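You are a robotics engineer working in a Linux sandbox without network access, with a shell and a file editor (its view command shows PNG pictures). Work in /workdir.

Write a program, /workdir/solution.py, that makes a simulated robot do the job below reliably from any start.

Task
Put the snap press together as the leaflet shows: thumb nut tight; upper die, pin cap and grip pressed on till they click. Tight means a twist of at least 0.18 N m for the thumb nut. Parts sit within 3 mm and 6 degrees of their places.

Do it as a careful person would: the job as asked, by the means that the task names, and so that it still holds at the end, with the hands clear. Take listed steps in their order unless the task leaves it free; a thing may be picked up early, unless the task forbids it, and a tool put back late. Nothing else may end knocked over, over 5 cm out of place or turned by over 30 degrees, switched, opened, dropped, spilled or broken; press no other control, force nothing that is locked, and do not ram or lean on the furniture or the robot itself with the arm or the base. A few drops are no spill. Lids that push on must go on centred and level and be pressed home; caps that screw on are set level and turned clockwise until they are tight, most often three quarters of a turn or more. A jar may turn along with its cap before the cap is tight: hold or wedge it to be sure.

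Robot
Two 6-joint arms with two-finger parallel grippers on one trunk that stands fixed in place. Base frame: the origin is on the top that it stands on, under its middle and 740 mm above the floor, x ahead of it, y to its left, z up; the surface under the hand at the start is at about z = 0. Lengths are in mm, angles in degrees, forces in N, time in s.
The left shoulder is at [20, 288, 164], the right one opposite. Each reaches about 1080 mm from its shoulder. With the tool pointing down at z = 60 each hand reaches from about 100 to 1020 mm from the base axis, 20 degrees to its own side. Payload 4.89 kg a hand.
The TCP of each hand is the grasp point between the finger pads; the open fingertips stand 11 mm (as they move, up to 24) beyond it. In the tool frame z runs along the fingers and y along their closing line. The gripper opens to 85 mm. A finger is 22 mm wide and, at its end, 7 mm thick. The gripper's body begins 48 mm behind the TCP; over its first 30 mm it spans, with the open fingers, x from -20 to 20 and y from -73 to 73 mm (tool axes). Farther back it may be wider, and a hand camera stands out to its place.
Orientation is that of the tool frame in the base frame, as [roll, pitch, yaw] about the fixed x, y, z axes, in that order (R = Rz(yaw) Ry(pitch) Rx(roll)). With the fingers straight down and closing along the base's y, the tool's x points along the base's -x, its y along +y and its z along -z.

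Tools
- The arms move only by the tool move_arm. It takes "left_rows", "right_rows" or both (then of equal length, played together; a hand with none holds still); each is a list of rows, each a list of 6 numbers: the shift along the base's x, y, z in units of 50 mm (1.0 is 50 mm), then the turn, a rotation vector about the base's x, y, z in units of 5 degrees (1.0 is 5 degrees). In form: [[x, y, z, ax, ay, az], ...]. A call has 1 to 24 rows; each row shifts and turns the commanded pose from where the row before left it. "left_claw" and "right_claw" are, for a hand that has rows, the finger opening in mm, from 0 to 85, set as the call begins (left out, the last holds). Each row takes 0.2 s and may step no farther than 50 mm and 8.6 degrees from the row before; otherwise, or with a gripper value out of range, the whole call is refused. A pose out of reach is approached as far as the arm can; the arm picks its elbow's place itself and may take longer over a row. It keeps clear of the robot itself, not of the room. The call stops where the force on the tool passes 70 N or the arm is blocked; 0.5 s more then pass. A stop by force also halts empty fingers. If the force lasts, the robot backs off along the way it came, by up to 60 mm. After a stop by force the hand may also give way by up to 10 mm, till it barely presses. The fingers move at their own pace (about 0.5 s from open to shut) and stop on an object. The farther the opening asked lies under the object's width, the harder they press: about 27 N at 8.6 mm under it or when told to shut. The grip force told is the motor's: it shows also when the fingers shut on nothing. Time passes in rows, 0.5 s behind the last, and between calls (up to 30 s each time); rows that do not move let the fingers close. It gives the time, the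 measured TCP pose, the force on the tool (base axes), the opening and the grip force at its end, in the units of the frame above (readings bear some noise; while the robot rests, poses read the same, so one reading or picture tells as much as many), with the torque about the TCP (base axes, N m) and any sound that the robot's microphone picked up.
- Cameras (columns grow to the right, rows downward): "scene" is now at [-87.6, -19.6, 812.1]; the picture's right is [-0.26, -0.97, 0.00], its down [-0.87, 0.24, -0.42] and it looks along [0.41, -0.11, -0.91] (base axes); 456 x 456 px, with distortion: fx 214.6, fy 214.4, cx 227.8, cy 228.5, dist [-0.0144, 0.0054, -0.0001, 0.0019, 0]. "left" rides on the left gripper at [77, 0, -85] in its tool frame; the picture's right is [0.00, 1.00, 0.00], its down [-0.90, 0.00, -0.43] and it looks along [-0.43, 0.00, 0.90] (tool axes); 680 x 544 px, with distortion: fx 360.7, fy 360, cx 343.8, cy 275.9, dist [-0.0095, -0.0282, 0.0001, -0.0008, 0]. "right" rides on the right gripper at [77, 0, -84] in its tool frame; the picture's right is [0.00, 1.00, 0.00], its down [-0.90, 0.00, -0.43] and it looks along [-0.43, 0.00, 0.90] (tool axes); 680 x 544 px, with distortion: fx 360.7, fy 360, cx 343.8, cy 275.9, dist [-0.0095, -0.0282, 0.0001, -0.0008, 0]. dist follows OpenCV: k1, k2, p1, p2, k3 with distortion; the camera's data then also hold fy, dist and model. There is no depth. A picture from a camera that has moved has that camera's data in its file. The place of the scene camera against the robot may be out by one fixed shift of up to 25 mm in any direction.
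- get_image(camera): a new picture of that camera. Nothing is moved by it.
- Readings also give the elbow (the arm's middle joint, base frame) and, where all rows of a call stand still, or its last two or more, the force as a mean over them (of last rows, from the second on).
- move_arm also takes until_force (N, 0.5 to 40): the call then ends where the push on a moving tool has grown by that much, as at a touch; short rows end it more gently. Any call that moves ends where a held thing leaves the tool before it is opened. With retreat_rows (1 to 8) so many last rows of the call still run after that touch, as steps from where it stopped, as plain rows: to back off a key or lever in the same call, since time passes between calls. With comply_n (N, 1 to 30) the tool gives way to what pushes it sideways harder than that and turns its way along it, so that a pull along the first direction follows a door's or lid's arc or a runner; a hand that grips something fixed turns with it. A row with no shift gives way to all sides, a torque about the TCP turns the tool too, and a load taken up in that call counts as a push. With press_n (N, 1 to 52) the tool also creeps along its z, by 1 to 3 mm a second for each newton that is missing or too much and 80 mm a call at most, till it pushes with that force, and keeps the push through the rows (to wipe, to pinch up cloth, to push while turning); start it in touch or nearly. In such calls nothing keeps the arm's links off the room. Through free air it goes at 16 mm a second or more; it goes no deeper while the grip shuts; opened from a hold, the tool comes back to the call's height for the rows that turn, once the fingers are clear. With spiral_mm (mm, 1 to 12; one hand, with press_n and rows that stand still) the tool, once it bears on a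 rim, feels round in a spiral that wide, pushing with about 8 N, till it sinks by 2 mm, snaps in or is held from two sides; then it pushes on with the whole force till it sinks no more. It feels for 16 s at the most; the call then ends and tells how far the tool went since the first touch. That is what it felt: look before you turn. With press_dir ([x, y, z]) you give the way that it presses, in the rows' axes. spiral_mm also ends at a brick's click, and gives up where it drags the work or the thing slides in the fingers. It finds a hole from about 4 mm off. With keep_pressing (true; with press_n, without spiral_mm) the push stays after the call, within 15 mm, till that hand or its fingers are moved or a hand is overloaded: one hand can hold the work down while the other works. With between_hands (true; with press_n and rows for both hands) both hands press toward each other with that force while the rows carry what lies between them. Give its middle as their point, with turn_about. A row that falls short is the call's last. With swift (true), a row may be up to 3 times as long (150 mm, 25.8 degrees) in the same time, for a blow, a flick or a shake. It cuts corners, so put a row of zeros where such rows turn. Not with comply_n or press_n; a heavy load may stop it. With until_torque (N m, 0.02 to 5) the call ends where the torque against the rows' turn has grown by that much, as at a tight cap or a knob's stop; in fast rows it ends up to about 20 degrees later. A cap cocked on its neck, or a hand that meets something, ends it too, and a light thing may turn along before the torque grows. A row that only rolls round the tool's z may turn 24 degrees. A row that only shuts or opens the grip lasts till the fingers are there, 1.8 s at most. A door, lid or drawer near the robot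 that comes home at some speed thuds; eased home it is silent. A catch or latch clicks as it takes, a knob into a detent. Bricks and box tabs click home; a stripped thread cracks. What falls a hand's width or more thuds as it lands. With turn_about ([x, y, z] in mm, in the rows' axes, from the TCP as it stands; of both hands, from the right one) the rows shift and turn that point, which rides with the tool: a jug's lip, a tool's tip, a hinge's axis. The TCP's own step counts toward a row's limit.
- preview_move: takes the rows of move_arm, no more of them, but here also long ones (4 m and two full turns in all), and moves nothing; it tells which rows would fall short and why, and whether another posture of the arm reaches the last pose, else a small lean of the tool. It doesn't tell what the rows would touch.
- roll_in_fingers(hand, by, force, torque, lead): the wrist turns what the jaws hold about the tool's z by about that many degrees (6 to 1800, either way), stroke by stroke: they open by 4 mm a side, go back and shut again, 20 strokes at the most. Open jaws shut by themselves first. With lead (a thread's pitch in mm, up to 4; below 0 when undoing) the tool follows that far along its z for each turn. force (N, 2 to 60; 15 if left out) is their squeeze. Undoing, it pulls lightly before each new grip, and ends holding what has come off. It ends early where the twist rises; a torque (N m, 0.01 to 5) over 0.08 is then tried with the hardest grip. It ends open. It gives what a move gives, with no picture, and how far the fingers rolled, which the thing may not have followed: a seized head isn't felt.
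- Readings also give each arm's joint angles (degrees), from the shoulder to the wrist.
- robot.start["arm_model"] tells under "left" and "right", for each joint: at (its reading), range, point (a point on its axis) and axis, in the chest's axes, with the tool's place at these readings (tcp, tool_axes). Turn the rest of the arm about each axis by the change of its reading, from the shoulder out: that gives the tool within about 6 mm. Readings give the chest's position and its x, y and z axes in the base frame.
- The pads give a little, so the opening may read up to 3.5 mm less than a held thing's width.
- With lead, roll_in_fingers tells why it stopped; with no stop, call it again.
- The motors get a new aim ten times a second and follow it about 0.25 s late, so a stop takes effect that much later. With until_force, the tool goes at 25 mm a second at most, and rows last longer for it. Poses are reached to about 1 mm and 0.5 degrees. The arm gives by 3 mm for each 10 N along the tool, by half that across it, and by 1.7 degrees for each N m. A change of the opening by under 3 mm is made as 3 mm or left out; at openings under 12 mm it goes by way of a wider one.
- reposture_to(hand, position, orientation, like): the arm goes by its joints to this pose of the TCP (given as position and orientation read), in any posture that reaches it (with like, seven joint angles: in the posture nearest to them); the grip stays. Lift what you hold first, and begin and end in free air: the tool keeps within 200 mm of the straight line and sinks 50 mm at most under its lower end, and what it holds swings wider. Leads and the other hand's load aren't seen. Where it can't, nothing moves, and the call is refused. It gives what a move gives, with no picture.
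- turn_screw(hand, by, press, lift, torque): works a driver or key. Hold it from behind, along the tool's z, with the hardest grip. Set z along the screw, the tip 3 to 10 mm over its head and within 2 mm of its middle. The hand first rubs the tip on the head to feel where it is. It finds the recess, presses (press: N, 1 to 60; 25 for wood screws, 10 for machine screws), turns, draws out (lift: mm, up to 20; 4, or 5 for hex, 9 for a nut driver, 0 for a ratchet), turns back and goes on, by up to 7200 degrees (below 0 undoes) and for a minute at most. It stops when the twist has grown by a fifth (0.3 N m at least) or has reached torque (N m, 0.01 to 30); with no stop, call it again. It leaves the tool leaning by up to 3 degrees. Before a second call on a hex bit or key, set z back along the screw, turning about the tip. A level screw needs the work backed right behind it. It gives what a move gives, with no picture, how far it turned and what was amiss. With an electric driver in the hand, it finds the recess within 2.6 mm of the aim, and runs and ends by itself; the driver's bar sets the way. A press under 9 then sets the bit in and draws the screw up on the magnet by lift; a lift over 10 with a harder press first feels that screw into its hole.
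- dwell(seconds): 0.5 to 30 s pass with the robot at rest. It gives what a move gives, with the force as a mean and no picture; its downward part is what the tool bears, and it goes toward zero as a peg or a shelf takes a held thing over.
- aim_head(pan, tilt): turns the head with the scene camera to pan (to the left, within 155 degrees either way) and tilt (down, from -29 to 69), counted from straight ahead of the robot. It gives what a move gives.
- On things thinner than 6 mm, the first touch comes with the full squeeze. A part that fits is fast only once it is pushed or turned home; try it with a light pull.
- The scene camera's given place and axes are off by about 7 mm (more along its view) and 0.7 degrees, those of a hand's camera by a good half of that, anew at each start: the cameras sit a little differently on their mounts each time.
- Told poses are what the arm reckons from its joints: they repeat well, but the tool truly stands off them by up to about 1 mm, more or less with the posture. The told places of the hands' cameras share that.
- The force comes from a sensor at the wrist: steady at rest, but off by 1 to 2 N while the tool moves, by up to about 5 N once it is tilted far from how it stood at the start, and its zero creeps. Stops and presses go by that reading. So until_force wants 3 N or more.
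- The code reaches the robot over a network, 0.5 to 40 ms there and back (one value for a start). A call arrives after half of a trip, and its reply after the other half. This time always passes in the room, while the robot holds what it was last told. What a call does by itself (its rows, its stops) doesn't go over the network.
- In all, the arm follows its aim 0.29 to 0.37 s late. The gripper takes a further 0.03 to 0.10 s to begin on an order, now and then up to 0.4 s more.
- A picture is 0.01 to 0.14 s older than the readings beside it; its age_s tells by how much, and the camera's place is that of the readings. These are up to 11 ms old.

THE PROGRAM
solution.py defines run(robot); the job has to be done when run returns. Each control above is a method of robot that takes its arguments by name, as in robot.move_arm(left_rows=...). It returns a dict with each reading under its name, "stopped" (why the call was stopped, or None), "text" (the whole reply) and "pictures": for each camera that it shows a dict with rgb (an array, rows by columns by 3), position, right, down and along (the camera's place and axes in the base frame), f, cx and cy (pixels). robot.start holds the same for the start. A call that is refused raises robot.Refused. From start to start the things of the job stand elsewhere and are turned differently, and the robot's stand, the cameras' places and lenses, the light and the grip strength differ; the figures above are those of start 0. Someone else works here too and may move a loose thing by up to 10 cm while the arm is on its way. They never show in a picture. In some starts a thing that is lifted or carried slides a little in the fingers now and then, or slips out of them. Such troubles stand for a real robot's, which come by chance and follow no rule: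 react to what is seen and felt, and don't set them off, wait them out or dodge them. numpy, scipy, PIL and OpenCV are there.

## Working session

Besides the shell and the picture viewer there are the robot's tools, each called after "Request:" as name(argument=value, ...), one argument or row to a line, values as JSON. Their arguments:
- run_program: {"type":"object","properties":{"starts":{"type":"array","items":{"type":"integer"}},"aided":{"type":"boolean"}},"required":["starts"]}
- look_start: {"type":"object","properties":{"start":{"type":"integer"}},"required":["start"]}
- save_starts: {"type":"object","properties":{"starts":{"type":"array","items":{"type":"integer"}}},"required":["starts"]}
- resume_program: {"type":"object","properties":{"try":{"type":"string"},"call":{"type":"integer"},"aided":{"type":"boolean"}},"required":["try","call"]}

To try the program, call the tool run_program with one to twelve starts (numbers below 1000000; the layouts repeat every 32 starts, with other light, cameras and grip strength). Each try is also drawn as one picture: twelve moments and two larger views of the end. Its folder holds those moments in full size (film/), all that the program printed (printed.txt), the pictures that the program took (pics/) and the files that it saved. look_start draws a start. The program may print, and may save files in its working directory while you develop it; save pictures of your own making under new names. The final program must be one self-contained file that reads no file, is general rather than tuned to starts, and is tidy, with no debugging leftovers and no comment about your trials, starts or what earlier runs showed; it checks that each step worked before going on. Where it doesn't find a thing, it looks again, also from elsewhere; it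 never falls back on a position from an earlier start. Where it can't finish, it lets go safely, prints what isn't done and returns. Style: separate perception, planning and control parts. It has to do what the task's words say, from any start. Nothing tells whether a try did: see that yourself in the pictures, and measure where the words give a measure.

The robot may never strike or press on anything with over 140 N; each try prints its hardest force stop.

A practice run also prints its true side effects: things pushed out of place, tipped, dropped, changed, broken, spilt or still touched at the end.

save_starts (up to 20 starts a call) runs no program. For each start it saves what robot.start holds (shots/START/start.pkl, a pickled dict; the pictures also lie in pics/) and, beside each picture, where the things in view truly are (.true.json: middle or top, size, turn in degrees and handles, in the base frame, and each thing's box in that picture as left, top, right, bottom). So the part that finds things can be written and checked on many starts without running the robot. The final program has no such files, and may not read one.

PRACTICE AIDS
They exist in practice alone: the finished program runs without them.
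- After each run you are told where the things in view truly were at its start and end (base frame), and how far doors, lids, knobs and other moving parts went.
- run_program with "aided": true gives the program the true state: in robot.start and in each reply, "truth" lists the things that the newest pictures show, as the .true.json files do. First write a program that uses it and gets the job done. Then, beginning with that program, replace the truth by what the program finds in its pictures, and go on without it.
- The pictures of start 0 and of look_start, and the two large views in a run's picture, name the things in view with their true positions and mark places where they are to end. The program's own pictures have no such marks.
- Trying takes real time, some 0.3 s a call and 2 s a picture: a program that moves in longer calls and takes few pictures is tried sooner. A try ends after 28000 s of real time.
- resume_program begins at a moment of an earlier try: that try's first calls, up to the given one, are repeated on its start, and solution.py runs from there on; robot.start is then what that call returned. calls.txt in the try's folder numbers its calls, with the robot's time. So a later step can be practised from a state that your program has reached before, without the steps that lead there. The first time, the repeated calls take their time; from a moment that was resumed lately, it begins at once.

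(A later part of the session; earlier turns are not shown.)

```bash
cd /workdir; cat src/d_planning.py src/e_control.py
```

```text
# =============================================================================
# Planning
# =============================================================================

TRAVEL_GAP = 14.0
FREE_GAP = 22.0
LEAST_GAP, AMPLE_GAP = 1.2, 3.0
JOINT_LEVERS = np.array([800, 900, 700, 400, 320, 130]) * math.pi / 180
EASY_JOINTS = np.array([20, 0, 100, 100, 90, 0])
LIMP = 12.0


def arm_solids(side, pose, opening):
    """An arm with its hand as an obstacle for the other one."""
    links = arm_chain(side, arm_joints(side, pose, LIMP))[1]
    rods = [Rod(a - unit(b - a) * radius * 0.8, b + unit(b - a) * radius * 0.8, radius).solid for a, b, radius in links]
    return Solids.union(rods).moved(SAME, -12) + hand_model(round(opening)).solids.moved(pose, -3)


@functools.lru_cache(maxsize=None)
def hand_balls(opening, play=0):
    """The skin of the hand, with a margin that grows with the distance from the fingertips.

    With play, it takes in the fingers both at the opening and so much wider.
    """
    balls = hand_model(opening + play).balls.copy()
    if play:
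        balls = np.vstack([balls] + [Box((-11, 11), (y, y), (0, fingertip(opening)), grid=4.5).balls
                                     for y in (-opening / 2, opening / 2)])
    balls[:, 3] += np.clip(-balls[:, 2] / 20, 0, 4)
    return balls


class Space:
    """The room that one arm has among a set of obstacles."""

    def __init__(self, side, obstacles, opening, play=0, load=Shape.balls):
        """load holds the balls, in the tool frame, of a part that is carried."""
        self.side, self.obstacles = side, obstacles
        self.balls = np.vstack([hand_balls(round(opening), play), load])

    def hand_gap(self, pose, cap=30.0):
        return self.obstacles.clearance(placed(pose, self.balls), cap)

    def arm_gap(self, joints, cap=30.0):
        pose, links = arm_chain(self.side, joints)
        chains = [rod_balls(*link) for link in links]
        gap = self.obstacles.clearance(np.vstack(chains[1:] + [chains[0][3:]]), cap)
        hand = placed(pose, np.array([(0, 0, -120, 45), (0, 0, -60, 70), (0, 0, 0, 50), (80, 0, -100, 28)]))
        for moving, fixed in ((np.vstack([hand, *chains[4:]]), chains[0]), (hand, chains[2])):
            apart = np.linalg.norm(moving[:, None, :3] - fixed[None, :, :3], axis=2)
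            gap = min(gap, (apart - moving[:, 3:] - fixed[:, 3]).min())
        return gap

    def gap(self, joints, cap=30.0):
        return min(self.hand_gap(arm_chain(self.side, joints)[0], cap), self.arm_gap(joints, cap))

    def admits_arm(self, pose):
        joints = arm_joints(self.side, pose)
        return joints is not None and self.arm_gap(joints, TRAVEL_GAP + 1) > TRAVEL_GAP

    def admits(self, pose):
        """Whether the tool at this pose is in reach and in free air."""
        return self.admits_arm(pose) and self.hand_gap(pose) > TRAVEL_GAP

    def way_out(self, pose, wanted=FREE_GAP):
        """The pose in free air to which the roomiest straight way leads from this one, or None."""
        gap = self.hand_gap(pose)
        if gap >= wanted:
            return pose
        back = -pose[:3, 2]
        level = unit(back * (1, 1, 0))
        best, least_cost = None, math.inf
        for way in map(unit, (back, UP, back + UP, level, level + back, (0, -1, 0), (0, 1, 0), (-1, 0, 0), (1, 0, 0),
                              (0, -2, 1))):
            cost = 0.0
            for gone in range(5, 160, 5):
                there = shift(*gone * way) @ pose
                room = self.hand_gap(there)
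                cost += 1 / max(room, 0.5) ** 2
                if room < np.clip(gap, -2, 2) - 0.5 or cost >= 0.9 * least_cost:
                    break
                if room >= wanted:
                    if self.admits_arm(there):
                        best, least_cost = there, cost
                    break
        return self.way_out(pose, wanted - 7) if best is None and wanted > TRAVEL_GAP else best

    def _leg_is_free(self, a, b, gap_a, gap_b):
        """Whether a straight move of the joints keeps its distance, as far as its ends allow."""
        length = np.linalg.norm((b - a) * JOINT_LEVERS) + 1e-6
        gone = 0.0
        while gone < length:
            need = min(TRAVEL_GAP, gap_a - 1 + 0.05 * gone, gap_b - 1 + 0.05 * (length - gone))
            gap = self.gap(a + (b - a) * gone / length, 70)
            if gap < need:
                return False
            gone += max(5.0, gap - need / 2)
        return True

    def _stand_offs(self, joints):
        """Postures that the arm can reach by lifting or drawing back the tool."""
        pose, gap = arm_chain(self.side, joints)[0], self.gap(joints)
        postures = [joints]
        for up, back in ((50, 0), (0, 50), (60, 50), (0, 110), (130, 0), (120, 80), (220, 0), (220, 60)):
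            posture = arm_joints(self.side, shift(0, 0, up) @ pose @ shift(0, 0, -back), 4)
            if posture is not None and self._leg_is_free(joints, posture, gap, TRAVEL_GAP + 1):
                postures.append(posture)
        return postures

    def route(self, start, goal):
        """Postures that lead clear of everything from one tool pose to another, or None."""
        first, last = arm_joints(self.side, start, LIMP), arm_joints(self.side, goal, 4)
        if first is None or last is None or self.gap(last) < AMPLE_GAP:
            return None

        def free(a, b):
            return self._leg_is_free(a, b, self.gap(a), self.gap(b))

        def duration(path):
            return sum(np.abs(b - a).max() for a, b in zip(path, path[1:]))

        if free(first, last):
            return [first, last]
        pairs = list(itertools.product(self._stand_offs(first), self._stand_offs(last)))
        for path in sorted(([first, a, b, last] for a, b in pairs), key=duration):
            if free(path[1], path[2]):
                return path
        dice = np.random.default_rng(0)
        for _ in range(300):
            a, b = pairs[dice.integers(len(pairs))]
            via = np.clip(a + (b - a) * dice.random() + dice.normal(0, 22, 6), *JOINT_RANGE.T)
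            if self.gap(via) > TRAVEL_GAP + 5 and free(a, via) and free(via, b):
                return [first, a, via, b, last]
        return None


def strain(side, pose):
    """How far from an easy posture the arm is at a tool pose; infinite if it is out of reach."""
    joints = arm_joints(side, pose)
    return math.inf if joints is None else float((((joints - EASY_JOINTS) / (150, 150, 150, 130, 80, 250)) ** 2).sum())


def viewpoint(target, distance, heading, tilt, roll=180):
    """The tool pose from which the hand's camera sees a target well clear of the fingers."""
    return (shift(*target) @ leaning(heading, tilt, roll) @ shift(0, 0, -distance)
            @ turn(0, 15, 0) @ shift(*-CAMERA_PLACE))


def viewpoints(side, start, thing, blockers, eyes, distances, tilts):
    """Tool poses for a look at a thing, the best first.

    A good one shows much of it, from another side than the eyes that have seen
    it already, and is near the pose at which the tool starts.
    """
    now = arm_joints(side, start, LIMP)
    rated = []
    for distance, tilt, heading, roll in itertools.product(distances, tilts, range(0, 360, 15), (180, 0)):
        pose = viewpoint(thing.centre, distance, heading, tilt, roll)
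        joints = arm_joints(side, pose)
        if joints is None:
            continue
        eye = carry(pose, CAMERA_PLACE)
        points = carry(thing.pose, thing.model.outline(carry(inverse(thing.pose), eye))[:, :3])
        shown = 1 - blockers.in_line(thing.centre, eye, thing.model.radius).hide(points, eye).mean()
        novelty = min([math.sin(math.radians(angle_between(eye - thing.centre, other - thing.centre)))
                       for other in eyes], default=1)
        worth = shown * min(novelty, 0.9) * distances[0] / distance
        rated.append((worth - 0.0012 * np.abs(joints - now).max() - 0.03 * strain(side, pose), pose))
    return [pose for _, pose in by_score(rated, len(rated))]


@functools.lru_cache(maxsize=None)
def grasps(name):
    """The ways to hold a part, the best first, as (quality, tool pose on the part's handle)."""
    part, model = PARTS[name], MODELS[name]
    tip, hand = fingertip(part.width), hand_model(round(part.width + 4)).solids
    line = np.outer(np.arange(part.span[0] + 0.25, part.span[1], 0.5), UP)
    skin = placed(inverse(part.handle), model.balls)
    heights = spread(part.span[0] - 3, part.span[1] + 6, max(1.3 if name == "upper die" else 2.5, np.ptp(part.span) / 6))
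    found = {}
    for slant, height, depth in itertools.product(range(0, 151, 10), heights, (-3.5, -2, 0, 3, 5.5, 8, 11, 15)):
        grasp = shift(0, 0, height) @ leaning(0, slant) @ shift(0, 0, depth - tip)
        across, _, along = carry(inverse(grasp), line).T
        on_pad = (np.abs(across) < 10) & (along < tip - 1) & (along > tip - 30)
        length = 0.5 * on_pad.sum()
        if length >= 4 and hand.clearance(placed(inverse(grasp), skin), 1) > 0:
            inset = np.minimum(10 - np.abs(across[on_pad]), tip - 1 - along[on_pad]).max()
            quality = (min(length / min(np.ptp(part.span), 18), 1) + 0.6 * min(inset / 7, 1)
                       - abs(slant - part.slant) / 120 - 0.01 * abs(across[on_pad].mean()) - 0.004 * depth)
            found[slant, round(grasp[0, 3]), round(grasp[2, 3])] = quality, grasp
    return by_score(found.values(), len(found))


@functools.lru_cache(maxsize=None)
def spins(name):
    """The turns about its handle that make no difference to the fingers."""
    return np.array([turn(0, 0, angle) for angle in range(0, 360, 10 if MODELS[name].is_round else 180)])


def best_stance(space, choices, passes):
    """Of some tool poses, the roomiest and easiest one as (score, index), or None.

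    passes are the shifts of that pose through which the tool has to get as well.
    """
    hopeful = np.arange(len(choices))
    for balls, reach in ((space.balls[space.balls[:, 2] > 15][::2], 40), (space.balls[::9], 200)):
        points = balls[:, :3] @ choices[hopeful, :3, :3].transpose(0, 2, 1) + choices[hopeful, None, :3, 3]
        close = space.obstacles.near(choices[:, :3, 3].mean(0), reach + np.ptp(choices[:, :3, 3], axis=0).max() / 2)
        gaps = close.distances(points.reshape(-1, 3)).min(0, initial=99).reshape(-1, len(balls)) - balls[:, 3]
        hopeful = hopeful[gaps.min(1) >= LEAST_GAP]
    best = None
    for effort, index in sorted((0.15 * strain(space.side, choices[index]), index) for index in hopeful):
        if effort == math.inf or (best is not None and best[0] >= 1 - effort):
            break
        stops, gap = [way @ choices[index] for way in (SAME, *passes)], AMPLE_GAP
        for stop in stops:
            gap = space.hand_gap(stop, gap) if gap >= LEAST_GAP else gap
        score = 0.5 + 0.5 * gap / AMPLE_GAP - effort
        if gap >= LEAST_GAP and (best is None or score > best[0]) and all(map(space.admits_arm, (stops[0], stops[-1]))):
            score -= 0.15 * (1 - space.arm_gap(arm_joints(space.side, stops[0]), 50) / 50)
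            best = max(best or (score, index), (score, index))
    return best


def as_gripped(name, held):
    """The pose of a part in the tool frame, once the pads have squared and centred it."""
    handle = held @ PARTS[name].handle
    middle = carry(handle, (0, 0, np.clip(carry(inverse(handle), (0, 0, 17))[2], *PARTS[name].span)))
    across = handle[:3, 1] * np.sign(handle[1, 1])
    if MODELS[name].is_round:
        across = unit(np.array([0, 1, 0]) - handle[1, 2] * handle[:3, 2])
    squared = turn(*np.degrees(cross(across, (0, 1, 0))))
    return shift(middle[0], 0, middle[2]) @ squared @ shift(*-middle) @ held


@dataclass(frozen=True)
class Place:
    """Where a part is to go.

    seat is its pose on the host, and entry leads from there, in the host's
    axes, to where the part is still clear of the host.  helpers tells, for
    each hand that may bring the part, what room the other one needs there.
    """
    host: Thing
    seat: np.ndarray
    entry: np.ndarray
    helpers: dict = field(default_factory=lambda: {side: Solids() for side in SIDES})

    @property
    def pose(self):
        return self.host.pose @ self.seat

    @property
    def poised(self):
        return self.host.pose @ shift(*self.entry) @ self.seat

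    @property
    def way(self):
        """The direction in which the part goes in."""
        return -unit(self.host.pose[:3, :3] @ self.entry)

    def at(self, pose):
        return replace(self, seat=inverse(self.host.pose) @ pose)


LIFT = 32.0
PICK_PLAY, RELEASE_PLAY = 14, 8


def plan_seat(name, side, grasp, place, obstacles):
    """Of the turns that a part may have at its place, the best for this grasp as (score, place), or None."""
    if side not in place.helpers:
        return None
    obstacles += place.helpers[side]
    seats = place.pose @ (spins(name) if MODELS[name].is_round else SAME[None])
    way_in = [between(SAME, place.poised @ inverse(place.pose), share) for share in (0.5, 1)]
    stance = best_stance(Space(side, obstacles, PARTS[name].width, RELEASE_PLAY), seats @ grasp, way_in)
    return stance and (stance[0], place.at(seats[stance[1]]))


class Transfer:
    """The ways in which one hand can bring a part to a place."""

    def __init__(self, name, side, place, obstacles):
        part = PARTS[name]
        self.space = Space(side, obstacles, part.width, PICK_PLAY)
        turned = [(quality, part.handle @ spins(name) @ hold @ roll)
                  for quality, hold in grasps(name) for roll in (SAME, turn(0, 0, 180))]
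        self.options = turned if MODELS[name].is_round else [
            (quality, grasp[None]) for quality, choices in turned for grasp in choices]
        self.setting = functools.cache(lambda k: plan_seat(name, side, self.options[k][1][0], place, obstacles))

    def grasp_at(self, pose):
        """The best grasp (a tool pose on the part) if the part lies at this pose, or None."""
        best, best_score = None, -math.inf
        for k, (quality, choices) in enumerate(self.options):
            if quality + 1.75 < best_score:
                break
            setting = self.setting(k)
            if setting is not None and quality + setting[0] + 0.9 > best_score:
                taking = best_stance(self.space, pose @ choices, [shift(0, 0, LIFT)])
                if taking is not None and quality + setting[0] + taking[0] > best_score:
                    best, best_score = choices[taking[1]], quality + setting[0] + taking[0]
        return best


def stopovers(thing, boards, obstacles):
    """Places on the boards where there is room to lay a part down, the best first."""
    tall = obstacles.above(BOARD_TOP + 2)
    lying = thing.at(turn(0, 90, 0) if thing.model.is_round else SAME)
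    foot = np.append(lying.centre[:2], lying.balls[:, 2].min() - 1.5)
    for board, left in itertools.product(sorted(boards, key=lambda board: np.linalg.norm(board.centre - thing.centre)),
                                         (0, -60)):
        spots = np.array(list(itertools.product(range(-70, 71, 10), range(left, left + 61, 10), [BOARD_TOP])))
        spot = spots[tall.distances(carry(board.pose, spots)).min(0).argmax()]
        for yaw in (90, 45, 135, 270, 315, 225, 0, 180):
            place = Place(board, shift(*spot) @ turn(0, 0, yaw) @ shift(*-foot) @ lying.pose, 8 * UP)
            if tall.clearance(thing.at(place.pose).balls) > 8:
                yield place


def plan_move(thing, sides, place, boards, obstacles):
    """The side, grasp and goal for the next move of a part, or None.

    The goal is the place asked for or, if no grasp serves both for taking and
    for setting the part, a stopover from which one does.
    """
    onward = [Transfer(thing.name, side, place, obstacles) for side in sides]
    for side, transfer in zip(sides, onward):
        if (grasp := transfer.grasp_at(thing.pose)) is not None:
            return side, grasp, place
    useful = (stopover for stopover in stopovers(thing, boards, obstacles)
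              if any(transfer.grasp_at(stopover.pose) is not None for transfer in onward))
    for stopover in itertools.islice(useful, 10):
        for side in sides:
            if (grasp := Transfer(thing.name, side, stopover, obstacles).grasp_at(thing.pose)) is not None:
                return side, grasp, stopover
    return None


BRACE_LEAD = 7.0


def braces(side, point, push, obstacles):
    """Yields tool poses just short of where the shut fingertips push on a point, the best first."""
    space, tips = Space(side, obstacles, 0), np.array([(x, y, fingertip(0)) for x in (-8, 8) for y in (-5, 5)])
    rated = []
    for slant, heading, roll in itertools.product((0, 20, 35, 50, 65), range(0, 360, 30), (0, 90, 180, 270)):
        pose = pointing(-push) @ leaning(heading, slant, roll)
        depths = carry(pose, tips) @ push
        foremost = carry(pose, tips[depths > depths.max() - 0.5].mean(0))
        pose = shift(*point - foremost - BRACE_LEAD * push) @ pose
        rated.append((-slant / 150 - 0.15 * strain(side, pose), pose))
    for _, pose in by_score(rated, len(rated)):
        if space.admits_arm(pose) and space.hand_gap(pose) > 4 and space.admits(pose @ shift(0, 0, -25)):
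            yield pose


STROKE_STEP = 7


def plan_stroke(side, seat, obstacles):
    """The tool poses of the longest clockwise stroke that a hand can make with the thumb nut."""
    width = PARTS["thumb nut"].width
    space = Space(side, obstacles, width, RELEASE_PLAY)
    best = []
    for slant, roll in itertools.product((25, 35), (0, 180)):
        hold = shift(0, 0, 9 + slant / 8) @ leaning(0, slant, roll) @ shift(0, 0, 5 - fingertip(width))
        poses = [seat @ turn(0, 0, -angle) @ hold for angle in range(-119, 120, STROKE_STEP)]
        for free, stroke in itertools.groupby(poses, lambda pose: space.hand_gap(pose, 4) > 2.5
                                              and space.admits_arm(pose)):
            best = max(best, list(stroke) if free else [], key=len)
    return best


# =============================================================================
# Control
# =============================================================================

class Dropped(Trouble):
    """The held part has left the fingers."""


def drive(ways, claws=None, **options):
    """Runs hands through their poses, a row for each; tells whether a touch that was asked for ended it."""
    leader = next(iter(ways))
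    for first in range(0, len(ways[leader]), 24):
        call = {hand.side + "_rows": hand.rows_through(poses[first:first + 24]) for hand, poses in ways.items()}
        call.update({hand.side + "_claw": float(np.clip(claw, 0, FULL_OPENING))
                     for hand, claw in (claws or {}).items() if claw is not None})
        reply = leader.robot.move_arm(**call, **options)
        leader.readings.update(reply)
        stop = reply["stopped"]
        for hand in ways:
            hand.clicks += "click" in reply["text"]
            if stop or "press_n" in options:
                hand.aim = hand.pose
        if stop and "left the tool" in stop:
            raise Dropped("the part slipped out of the fingers")
        if stop and "asked" not in stop:
            raise Trouble(f"the {leader.side} arm {stop}")
        if stop:
            return True
    return False


class Hand:
    """One arm with its gripper and camera.

    aim is the pose that the arm is being told to keep; in contact it lies
    beyond the measured pose by as much as the arm gives.  load is the thing in
    the fingers, and held its pose in the tool frame.
    """

    def __init__(self, robot, side, readings):
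        self.robot, self.side, self.readings = robot, side, readings
        self.camera = Camera()
        self.aim = self.pose
        self.load, self.held = None, SAME
        self.clicks = 0

    @property
    def pose(self):
        pose = shift(*self.readings[self.side + "_position"])
        pose[:3, :3] = Rotation.from_euler("xyz", self.readings[self.side + "_orientation"], degrees=True).as_matrix()
        return pose

    @property
    def opening(self):
        return float(np.clip(self.readings[self.side + "_opening"], 0, FULL_OPENING + 1))

    @property
    def force(self):
        return np.array(self.readings[self.side + "_contact_force"], float)

    @property
    def torque(self):
        return np.array(self.readings[self.side + "_wrist_torque"], float)

    def carrying(self, pose):
        """The tool pose that puts the load at this pose."""
        return pose @ inverse(self.held)

    def picture(self):
        self.rest(1)
        return self.robot.get_image(camera=self.side)["pictures"][self.side]

    def rows_through(self, poses):
        rows = []
        for pose in poses:
            rows.append([*(pose[:3, 3] - self.aim[:3, 3]) / 50, *rotation_vector(pose @ inverse(self.aim)) / 5])
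            self.aim = pose
        return np.round(rows, 5).tolist()

    def play(self, poses, claw=None, **options):
        return drive({self: poses}, {self: claw}, **options)

    def line(self, goal, step=25.0, **options):
        """Moves straight to a pose, by so many mm a row."""
        count = max(np.linalg.norm(goal[:3, 3] - self.aim[:3, 3]) / step,
                    np.linalg.norm(rotation_vector(goal @ inverse(self.aim))) / min(7, 2 * step), 0.5)
        return self.play([between(self.aim, goal, share) for share in spread(0, 1, 1 / count)[1:]], **options)

    def creep(self, goal):
        """Moves slowly to a pose, on a way that should be free."""
        if self.line(goal, 5, until_force=8):
            raise Trouble(f"the {self.side} hand touched something on its way")

    def rest(self, rows=2, claw=None):
        """Stands still, so that the fingers finish moving and the force is a mean."""
        self.play([self.aim] * rows, claw)

    def strays(self, by):
        """Whether the measured pose is off the aim by more than so many mm or degrees."""
        error = inverse(self.aim) @ self.pose
        return max(np.linalg.norm(error[:3, 3]), np.linalg.norm(rotation_vector(error))) > by

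    def settle(self, goal):
        """In free air: brings the measured pose to a goal.

        The arm doesn't follow very small steps, so it comes anew from a little way off.
        """
        for _ in range(3):
            if np.allclose(self.aim, goal) and not self.strays(0.5):
                break
            if self.strays(0.5):
                self.aim = between(self.aim, self.pose, 1 if self.strays(1.2) else 0.6)
            self.play([between(self.aim, goal, 0.5) @ shift(0, 0, -1.5), goal @ shift(0, 0, -1.5), goal, goal])

    def grip(self):
        """Shuts the fingers and waits till they have stopped."""
        self.rest(1, claw=0)
        for _ in range(3):
            if self.readings[self.side + "_grip_force"] > 15:
                break
            self.rest(2)

    def follow(self, postures, claw=None):
        """Travels through postures that were planned from where the arm stands."""
        poses = []
        for a, b in zip(postures, postures[1:]):
            for count in itertools.count(1) if np.any(a != b) else ():
                leg = [arm_chain(self.side, a + (b - a) * share)[0] for share in np.linspace(0, 1, count + 1)]
                if all(np.linalg.norm(q[:3, 3] - p[:3, 3]) < 46
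                       and np.linalg.norm(rotation_vector(q @ inverse(p))) < 8.4 for p, q in zip(leg, leg[1:])):
                    poses += leg[1:] + leg[-1:]
                    break
        if self.strays(1.2):
            self.aim = self.pose
        self.play(poses[:-1] or [self.aim], claw)
```

```bash
cd /workdir; cat src/f_workshop.py dev/wrap.py dev/build.py
```

```text
# =============================================================================
# The job
# =============================================================================

FOUND = 0.42
PRESS_SHARPNESS = 0.3
LEAFLET_ZONE = Box((455, 800), (-700, 400), (0, 290)).solid
UNSEEN = LEAFLET_ZONE + Box((120, 460), (-700, 700), (0, 110)).solid


class Workshop:
    """What is known of the bench, and the two hands that look at it and move over it."""

    def __init__(self, robot):
        readings = dict(robot.start)
        self.hands = {side: Hand(robot, side, readings) for side in SIDES}
        self.things = {}
        self.mounted = ["press board"]
        self.clutter = UNSEEN

    @property
    def known(self):
        for hand in self.hands.values():
            if hand.load:
                hand.load.pose = hand.pose @ hand.held
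        return list(self.things.values())

    @property
    def press(self):
        return self.things["press"]

    @property
    def boards(self):
        return [self.things[name] for name in ("small board", "lever board") if name in self.things]

    def move_press(self, pose):
        """Notes a new pose of the press, and with it of all that is mounted on it."""
        move = pose @ inverse(self.press.pose)
        for name in ["press", *self.mounted]:
            self.things[name].pose = move @ self.things[name].pose

    def other(self, hand):
        return next(other for other in self.hands.values() if other is not hand)

    def nearest_hand(self, point):
        return self.hands["left" if point[1] > self.press.pose[1, 3] else "right"]

    def obstacles(self, *without):
        return ROOM.solids + self.clutter + solids_of(thing for thing in self.known if thing not in without)

    def space(self, hand, opening=None):
        other = self.other(hand)
        obstacles = self.obstacles(hand.load) + arm_solids(other.side, other.pose, other.opening)
        load = placed(hand.held, hand.load.model.balls) if hand.load else Shape.balls
        return Space(hand.side, obstacles, hand.opening if opening is None else opening, load=load)

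    # --- Moving

    def withdraw(self, hand):
        """Takes a hand straight out into free air."""
        out = self.space(hand).way_out(hand.pose)
        if out is None:
            out = shift(0, 0, 20) @ hand.pose @ shift(0, 0, -30)
        if not np.allclose(out, hand.pose):
            hand.aim = hand.pose
            hand.line(out, 8)

    def park(self, hand):
        place = self.press.pose[:3, 3] + (0, 450 * SIDES[hand.side], 350)
        self.travel(hand, shift(*place) @ leaning(180, 0), give_way=False)

    def travel(self, hand, goal, claw=None, give_way=True):
        """Takes a hand to a pose, or to the free air straight before it; the other hand may have to give way."""
        self.withdraw(hand)
        other, opening, route = self.other(hand), hand.opening if claw is None else claw, None
        beside = Space(hand.side, arm_solids(other.side, other.pose, other.opening), opening)
        end, joints = self.space(hand, opening).way_out(goal), arm_joints(hand.side, goal, LIMP)
        if end is not None and joints is not None and beside.gap(joints) > 4:
            route = self.space(hand, max(hand.opening, opening)).route(hand.pose, end)
        if route is not None:
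            hand.follow(route, claw)
        elif give_way:
            self.park(other)
            self.travel(hand, goal, claw, give_way=False)
        else:
            raise Trouble(f"the {hand.side} arm finds no free way")

    # --- Looking

    def look(self, hand):
        picture = hand.picture()
        grippers = [Thing(each.side, hand_model(round(each.opening), each is not hand), each.pose)
                    for each in self.hands.values()]
        return View(picture, hand.camera, grippers, Thing("pads", pad_model(hand.opening), hand.pose))

    def look_from(self, hand, choices, keep_off=Solids()):
        """A view from the first of these tool poses that the hand can get to, in a list."""
        space = self.space(hand, FULL_OPENING)
        for pose in itertools.islice(filter(Space(hand.side, space.obstacles + keep_off, FULL_OPENING).admits,
                                            choices), 4):
            route = space.route(hand.pose, pose)
            if route is not None:
                hand.follow(route, FULL_OPENING)
                return [self.look(hand)]
        return []

    def look_towards(self, hand, target, distance, heading, tilt):
        """A view of a place from about this distance and direction, in a list."""
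        self.withdraw(hand)
        changes = sorted(itertools.product((0, 40), (0, -15, 15, -30, 30), (0, -10, 10)), key=np.linalg.norm)
        return self.look_from(hand, (viewpoint(target, *np.add((distance, heading, tilt), change))
                                     for change in changes))

    def look_at(self, hand, thing, eyes=(), distances=(170, 230), tilts=(40, 25), keep_off=Solids()):
        """The view of a thing that adds most to those from these places, in a list."""
        self.withdraw(hand)
        other = self.other(hand)
        blockers = (solids_of(each for each in self.known if each.name != thing.name).grown(-1) + self.clutter
                    + arm_solids(other.side, other.pose, other.opening))
        return self.look_from(hand, viewpoints(hand.side, hand.pose, thing, blockers, eyes, distances, tilts), keep_off)

    def sweep(self, hand):
        """Views of the hand's half of the bench."""
        side = SIDES[hand.side]
        target = self.press.pose[:3, 3] + (0, 280 * side, 10)
        self.park(self.other(hand))
        return self.look_towards(hand, target, 330, 0, 30) + self.look_towards(hand, target, 330, 90 * side, 25)

    def circle(self, hand):
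        """Views of the press from three sides."""
        target = self.press.pose[:3, 3] + 100 * UP
        return [view for distance, heading, tilt in ((270, 20, 20), (250, 80, 50), (250, 140, 35))
                for view in self.look_towards(hand, target, distance, -heading * SIDES[hand.side], tilt)]

    def add(self, name, model, views, region, upright_only=False, merit=FOUND):
        """Searches views for a thing, and keeps it if it is found."""
        results = search(Thing(name, model, SAME), views, self.known, region, upright_only)
        if results and results[0][0] > merit:
            self.things[name] = results[0][1]
        return name in self.things

    def find_press(self):
        views = []
        for ahead, aside, tilt in ((330, 240, 0), (300, 170, 15), (380, 280, 0)):
            for side, hand in self.hands.items():
                views += self.look_towards(hand, (ahead, aside * SIDES[side], 0), 440, 0, tilt)
            if self.add("press", PRESS, views, ((200, 480), (-300, 300), (PRESS.centre[2],) * 2), True):
                self.things["press board"] = Thing("press board", PRESS_BOARD, self.press.pose)
                return views
        raise Trouble("the press is not to be seen")

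    def survey(self):
        """Finds the press, the boards, the leaflet and the parts, and learns how the cameras sit."""
        for hand in self.hands.values():
            hand.line(shift(0, 0, 350 - hand.pose[2, 3]) @ hand.pose, 40)
        views, close = self.find_press(), []
        ends = BENCH_ENDS.solids.moved(shift(0, self.press.pose[1, 3], 0))
        self.clutter += ends
        for hand in self.hands.values():
            views += self.sweep(hand)
            close += self.circle(hand)
        calibrate(self.press, close, self.known)
        self.things["press board"].pose = self.press.pose
        for view in views:
            view.refresh()
        views += close
        middle = self.press.pose[1, 3]
        for name, model, ahead in (("leaflet", LEAFLET, (450, 650)), ("small board", SMALL_BOARD, (220, 460)),
                                   ("lever board", LEVER_BOARD, (220, 460))):
            self.add(name, model, views, (ahead, (middle - 420, middle + 420), (model.centre[2],) * 2), True, 0.55)
        self.things.update({name: Thing(name, MODELS[name], home) for name in PARTS for home in self.homes(name)})
        for name in sorted(set(PARTS) - set(self.things), key=lambda name: -MODELS[name].radius):
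            self.add(name, MODELS[name], views, ((150, 490), (middle - 500, middle + 450), (8, 44)), merit=0.3)
        self.clutter = ends + heaps(views, self.known) + (Solids() if "leaflet" in self.things else LEAFLET_ZONE)

    def track_press(self, views, hand):
        """Corrects the pose of the press as the arm of the first view reckons; if it is gone, this hand seeks it."""
        press = self.press.at(shift(*self.press.pose[:2, 3], 0) @ turn(0, 0, rotation_vector(self.press.pose)[2]))
        seen = sightings(press, views, self.known)
        fit(seen, [(press, (3, 3, 0.7, 0.1, 0.1, 1.5))] + [(view, BETWEEN_ARMS) for view in views[1:]],
            (10, 6, 4, 3, 2))
        if sharpness(seen) > PRESS_SHARPNESS:
            self.move_press(press.pose)
            return
        x, y, z = press.centre
        views = [view for heading in (0, -60 * SIDES[hand.side])
                 for view in self.look_towards(hand, (x, y, z), 400, heading, 25)]
        others = [thing for thing in self.known if thing.name not in self.mounted]
        for merit, found in search(press, views, others, ((x - 130, x + 130), (y - 130, y + 130), (z, z)), True)[:1]:
            if merit > FOUND:
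                self.move_press(found.pose)
        raise Trouble("the press has been moved")

    def guesses(self, name, views):
        """Yields places to look for a part at: where it was, round about in these views, then anywhere."""
        thing, middle = Thing(name, MODELS[name], SAME), self.press.pose[1, 3]
        if name in self.things:
            thing = self.things.pop(name)
            yield thing
            x, y, _ = thing.centre
            yield from distinct(search(thing, views, self.known, ((x - 130, x + 130), (y - 130, y + 130), (8, 44))), 1)
        first = self.nearest_hand(thing.centre)
        views = []
        for hand in (first, self.other(first)):
            views += self.sweep(hand) + self.circle(hand)
            yield from distinct(search(thing, views, self.known, ((0, 720), (middle - 640, middle + 640), (8, 44))), 2)

    def homes(self, name):
        """The pose of a part on its board, in a list, if it has a place there."""
        board, home = HOMES.get(name, (None, None))
        return [self.things[board].pose @ home] if board in self.things else []

    def locate(self, name):
        """Finds a loose part afresh from close by; gives the views that show it."""
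        seen = []
        for guess in self.guesses(name, seen):
            for _ in range(2):
                self.things[name] = guess
                hand, views = self.nearest_hand(guess.centre), []
                for _ in range(2):
                    views += self.look_at(hand, guess, [view.eye for view in views],
                                          (170, 230) if guess.model.radius < 50 else (210, 260))
                del self.things[name]
                seen += views
                region = [(middle - reach, middle + reach) for middle, reach in zip(guess.centre, (20, 20, 12))]
                merit, found = search(guess, views, self.known, region, tried=[guess.pose, *self.homes(name)])[0]
                if merit > FOUND and len(views) == 2:
                    self.things[name] = found
                    return views
                if merit < 0.3:
                    break
                guess = found
        raise Trouble(f"the {name} is not to be found")


# ---------------------------------------------------------------- dev wrapper
import pickle, base64, zlib, time, traceback, re
from PIL import Image
np.set_printoptions(precision=2, suppress=True, linewidth=200)
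def dsc(P): return f'h{math.degrees(math.atan2(P[1,2],P[0,2])):.0f} t{angle_between(P[:3,2],-UP):.0f} cam{"up" if P[2,0]>=0 else "dn"}'
def six(p): return np.r_[p[:3,3],rotation_vector(p)]
class Proxy:
    def __init__(s, robot, n=0):
        s._r=robot; s.n=n; s.start=robot.start; s.Refused=robot.Refused; s.verbose=False; s.truth={}; s.t=robot.start.get('t',0); s.shots=[]
        s.truth.update({t['name']:t for t in robot.start.get('truth') or []})
    def __getattr__(s, k):
        f=getattr(s._r,k)
        def call(**a):
            r=f(**a); s.n+=1; s.t=r.get('t',s.t); s.last=r
            s.truth.update({t['name']:t for t in r.get('truth') or []})
            known={'t','text','stopped','pictures','truth','chest position','chest axes','head pan, tilt'}
            extra={q:v for q,v in r.items() if q not in known and not q.startswith(('left','right','stopped in'))}
            if k!='get_image' and (s.verbose or 'spiral_mm' in a or r['stopped'] or extra or 'click' in r['text'] or 'thud' in r['text']):
                o={q:v for q,v in a.items() if not q.endswith('rows')}
                msg=' '.join(f"{d[0]}:p{np.array(r[d+'_position'])} F{np.array(r[d+'_contact_force'])} T{np.array(r[d+'_wrist_torque'])} o{r[d+'_opening']} g{r[d+'_grip_force']}" for d in('left','right') if d+'_rows' in a or a.get('hand')==d)
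                log(f'   [{k}] {o} {msg} stop={(r["stopped"] or '').replace('the force on the tool changed by as much as was asked; the commanded pose now lies on the row','ASKED').replace("'s line, as far along as the tool got",'')} {extra or ""}')
                if s.verbose==2: log(r['text'])
                elif 'spiral_mm' in a: log('   ',[l for l in r['text'].splitlines() if ':' not in l[:22] or 'spiral' in l or 'felt' in l])
            return r
        return call
PX=None; TILES=[]; SHOTS=[]
LOG=[]
def log(*a): LOG.append(f'#{PX.n} t{PX.t:.0f} '+' '.join(map(str,a)))
def tile(v,things,others=None,size=300,pad=14,label='',focus=None):
    others=others or Solids(); P=[]
    for t in things: P.append(v.outline(t,Solids.union([others]+[o.solids for o in things if o is not t]))[1])
    uv=np.vstack(P); f=v.project(carry(focus.pose,np.vstack(focus.model.hulls))) if focus else uv
    if not len(f): return np.zeros((size,size,3),np.uint8)
    c=(f.min(0)+f.max(0))/2; S=size/((f.max(0)-f.min(0)).max()+2*pad)
    M=np.array([[S,0,size/2-S*c[0]],[0,S,size/2-S*c[1]]])
    im=cv2.warpAffine((255*np.clip(v.image,0,1)**.75).astype(np.uint8),M,(size,size),flags=cv2.INTER_CUBIC)
    for q in uv:
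        x,y=np.round(M[:,:2]@q+M[:,2]).astype(int)
        if 0<x<size and 0<y<size: im[y-1:y+1,x-1:x+1]=(255,0,255)
    cv2.putText(im,label,(3,14),0,.45,(0,255,255)); return im
def flush_tiles():
    for k in range(0,len(TILES),24):
        ims=TILES[k:k+24]
        while len(ims)%6: ims.append(np.zeros_like(ims[0]))
        Image.fromarray(np.vstack([np.hstack(ims[i:i+6]) for i in range(0,len(ims),6)])).save(f'tiles{k//24}.jpg',quality=88)
    pickle.dump(SHOTS,open('shots.pkl','wb'))
TN={'press':'press frame','small board':'small parts board','leaflet':'press leaflet'}
def against(t):
    q=PX.truth.get(TN.get(t.name,t.name))
    s=f'{t.name} c{t.centre} ax{t.pose[:3,2]}'
    return s+(f' err{t.centre-q["centre"]} tilt {q["tilt"]}' if q else '')
def state_of(job):
    s=job.shop
    return dict(things={n:t.pose for n,t in s.things.items()},clutter=s.clutter.rows.astype(np.float32),job={k:v for k,v in vars(job).items() if k!='shop'},
      shop={k:v for k,v in vars(s).items() if k not in('things','clutter','hands')},
      hands={d:dict(cam=h.camera.pose,cast=h.camera.cast,aim=h.aim,held=h.held,load=h.load and h.load.name) for d,h in s.hands.items()},n=PX.n)
ALL=lambda:{**MODELS,'press':PRESS,'press board':PRESS_BOARD,'small board':SMALL_BOARD,'lever board':LEVER_BOARD,'leaflet':LEAFLET}
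def restore(job,st):
    s=job.shop; s.things={n:Thing(n,ALL()[n],p) for n,p in st['things'].items()}; s.clutter=Solids(st['clutter']); vars(job).update(st['job']); vars(s).update(st['shop'])
    for d,h in s.hands.items():
        q=st['hands'][d]; h.camera.pose=q['cam']; h.camera.cast=q['cast']; h.aim=q['aim']; h.held=q['held']; h.load=s.things.get(q['load'])
    PX.n=CALL or st['n']
def mark(label=''):
    pickle.dump(state_of(JOB),open(f'state{PX.n}.pkl','wb')); log('== state',label)
def patch(cls,name,after=None,before=None):
    f=getattr(cls,name)
    def g(self,*a,**k):
        if before: before(self,*a,**k)
        t0=time.process_time(); r=f(self,*a,**k)
        if after: after(self,r,time.process_time()-t0,*a,**k)
        return r
    setattr(cls,name,g)
def _pic(h,r,dt): h._pic=r
patch(Hand,'picture',_pic)
def _look(s,v,dt,h):
    v.n=PX.n; v.side=h.side
    SHOTS.append(dict(n=PX.n,side=h.side,picture={k:x for k,x in h._pic.items() if k!='rgb'},hands={d:(q.pose,q.opening) for d,q in s.hands.items()},cam=h.camera.pose,cast=h.camera.cast,
        things={t.name:t.pose for t in s.known},truth=PX.last.get('truth'),load={d:q.load and q.load.name for d,q in s.hands.items()}))
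patch(Workshop,'look',_look)
def show(views,things,label,focus=None,pad=14):
    for v in views: TILES.append(tile(v,things,solids_of(t for t in JOB.shop.known if t not in things),label=f'{v.n}{v.side[0]} {label}',focus=focus or things[0],pad=pad))
_search=search
def search(thing,views,*a,**k):
    t0=time.process_time(); R=_search(thing,views,*a,**k)
    if R: log(f'  search {R[0][0]:.2f} {against(R[0][1])} {time.process_time()-t0:.0f}s')
    else: log('  search nothing',thing.name)
    return R
_plan=plan_move
def plan_move(thing,sides,place,boards,ob):
    t0=time.process_time(); r=_plan(thing,sides,place,boards,ob)
    if r is None: log(f'  plan none {time.process_time()-t0:.0f}s')
    else:
        side,g,goal=r; tip=carry(inverse(PARTS[thing.name].handle)@g,(0,0,24))
        log(f'  plan {side} to {goal.host.name} tip r{np.hypot(*tip[:2]):.1f} h{tip[2]:.1f} pick {dsc(thing.pose@g)} {time.process_time()-t0:.0f}s')
    return r
_cal=calibrate
def calibrate(press,views,known):
    m=_cal(press,views,known); log(f'  calib {m:.2f}',against(press),*[six(c.pose) for c in dict.fromkeys(v.camera for v in views)]); return m
_fu=follow_up
def follow_up(thing,views,known):
    c=thing.centre; r=_fu(thing,views,known); m=sharpness(sightings(thing,views[-1:],known)); log(f'  follow {m:.2f} d{thing.centre-c}',against(thing)); show(views[-1:],[thing],f'follow {m:.2f}'); return r
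def retry(f,*a):
    for k in range(3):
        try: return f(*a)
        except Trouble as e: log('TROUBLE',e)
    raise Trouble('gave up')
def _loc(s,views,dt,name): show(views,[s.things[name]],name)
patch(Workshop,'locate',_loc)
def _tp(s,r,dt,views,hand): log('  press',[round(float(sharpness(sightings(s.press,[v],s.known))),2) for v in views],six(s.press.pose),(PX.truth.get('press frame') or {}).get('centre'))
patch(Workshop,'track_press',_tp)
def _g0(s,h,host,views): s._held=h.held
def _g(s,m,dt,h,host,views):
    m=sharpness(sightings(h.load,views,s.shop.known))
    d=h.held@shift(*h.load.model.centre); e=s._held@shift(*h.load.model.centre); del s._held
    log(f'  gauge {m:.2f} {dsc(h.pose)} views {len(views)} d{d[:3,3]-e[:3,3]} r{rotation_vector(d@inverse(e))} slack',*[six(v.pose)[:3] for v in views],against(h.load),'| host',six(inverse(s.shop.press.pose)@host.pose)[:3])
    show(views,list(dict.fromkeys([h.load,host,s.shop.press])),f'{h.load.name} {m:.2f}',pad=40)
patch(Assembly,'gauge',_g,_g0)
patch(Assembly,'pick',lambda s,r,dt,h,t,g,v:(log(f'  picked {t.name} opening {h.opening} cpu {dt:.0f}s'),mark('picked '+t.name)))
patch(Assembly,'slide',lambda s,r,dt,h,*a,**k:log(f'  slide left {r:.2f} F{h.force}'))
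def _in(s,views,dt,name,pl):
    t=s.shop.things[name]; m=[round(float(sharpness(sightings(t,V,s.shop.known))),2) for V in [views]+[[v] for v in views]]
    log(f'  inspect {m} off {t.centre-t.at(pl.pose).centre}',against(t)); show(views,[t],f'insp {m[0]}',pad=25)
patch(Assembly,'inspect',_in)
def run(robot):
    global PX,JOB
    PX=Proxy(robot); JOB=Assembly(Workshop(PX))
    if STATE: restore(JOB,pickle.loads(zlib.decompress(base64.b64decode(STATE))))
    try: script(JOB,JOB.shop)
    except Exception as e: log(traceback.format_exc()[-900:]); print(repr(e))
    finally: log('end'); flush_tiles(); open('log.txt','w').write('\n'.join(LOG)+'\n')
"""build.py final | build.py SCRIPT [statefile]"""
import sys,glob,base64,zlib,re
src=''.join(open(f).read() for f in sorted(glob.glob('/workdir/src/[a-z]_*.py')))
if sys.argv[1]!='final':
    st=base64.b64encode(zlib.compress(open(sys.argv[2],'rb').read(),9)).decode() if len(sys.argv)>2 else ''
    src+=open('/workdir/dev/wrap.py').read()+'\n'+open(sys.argv[1]).read()+f'\nSTATE={st!r}\nCALL={sys.argv[3] if len(sys.argv)>3 else None}\n'
compile(src,'solution.py','exec'); open('/workdir/solution.py','w').write(src); print(len(src.splitlines()),'lines')
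```

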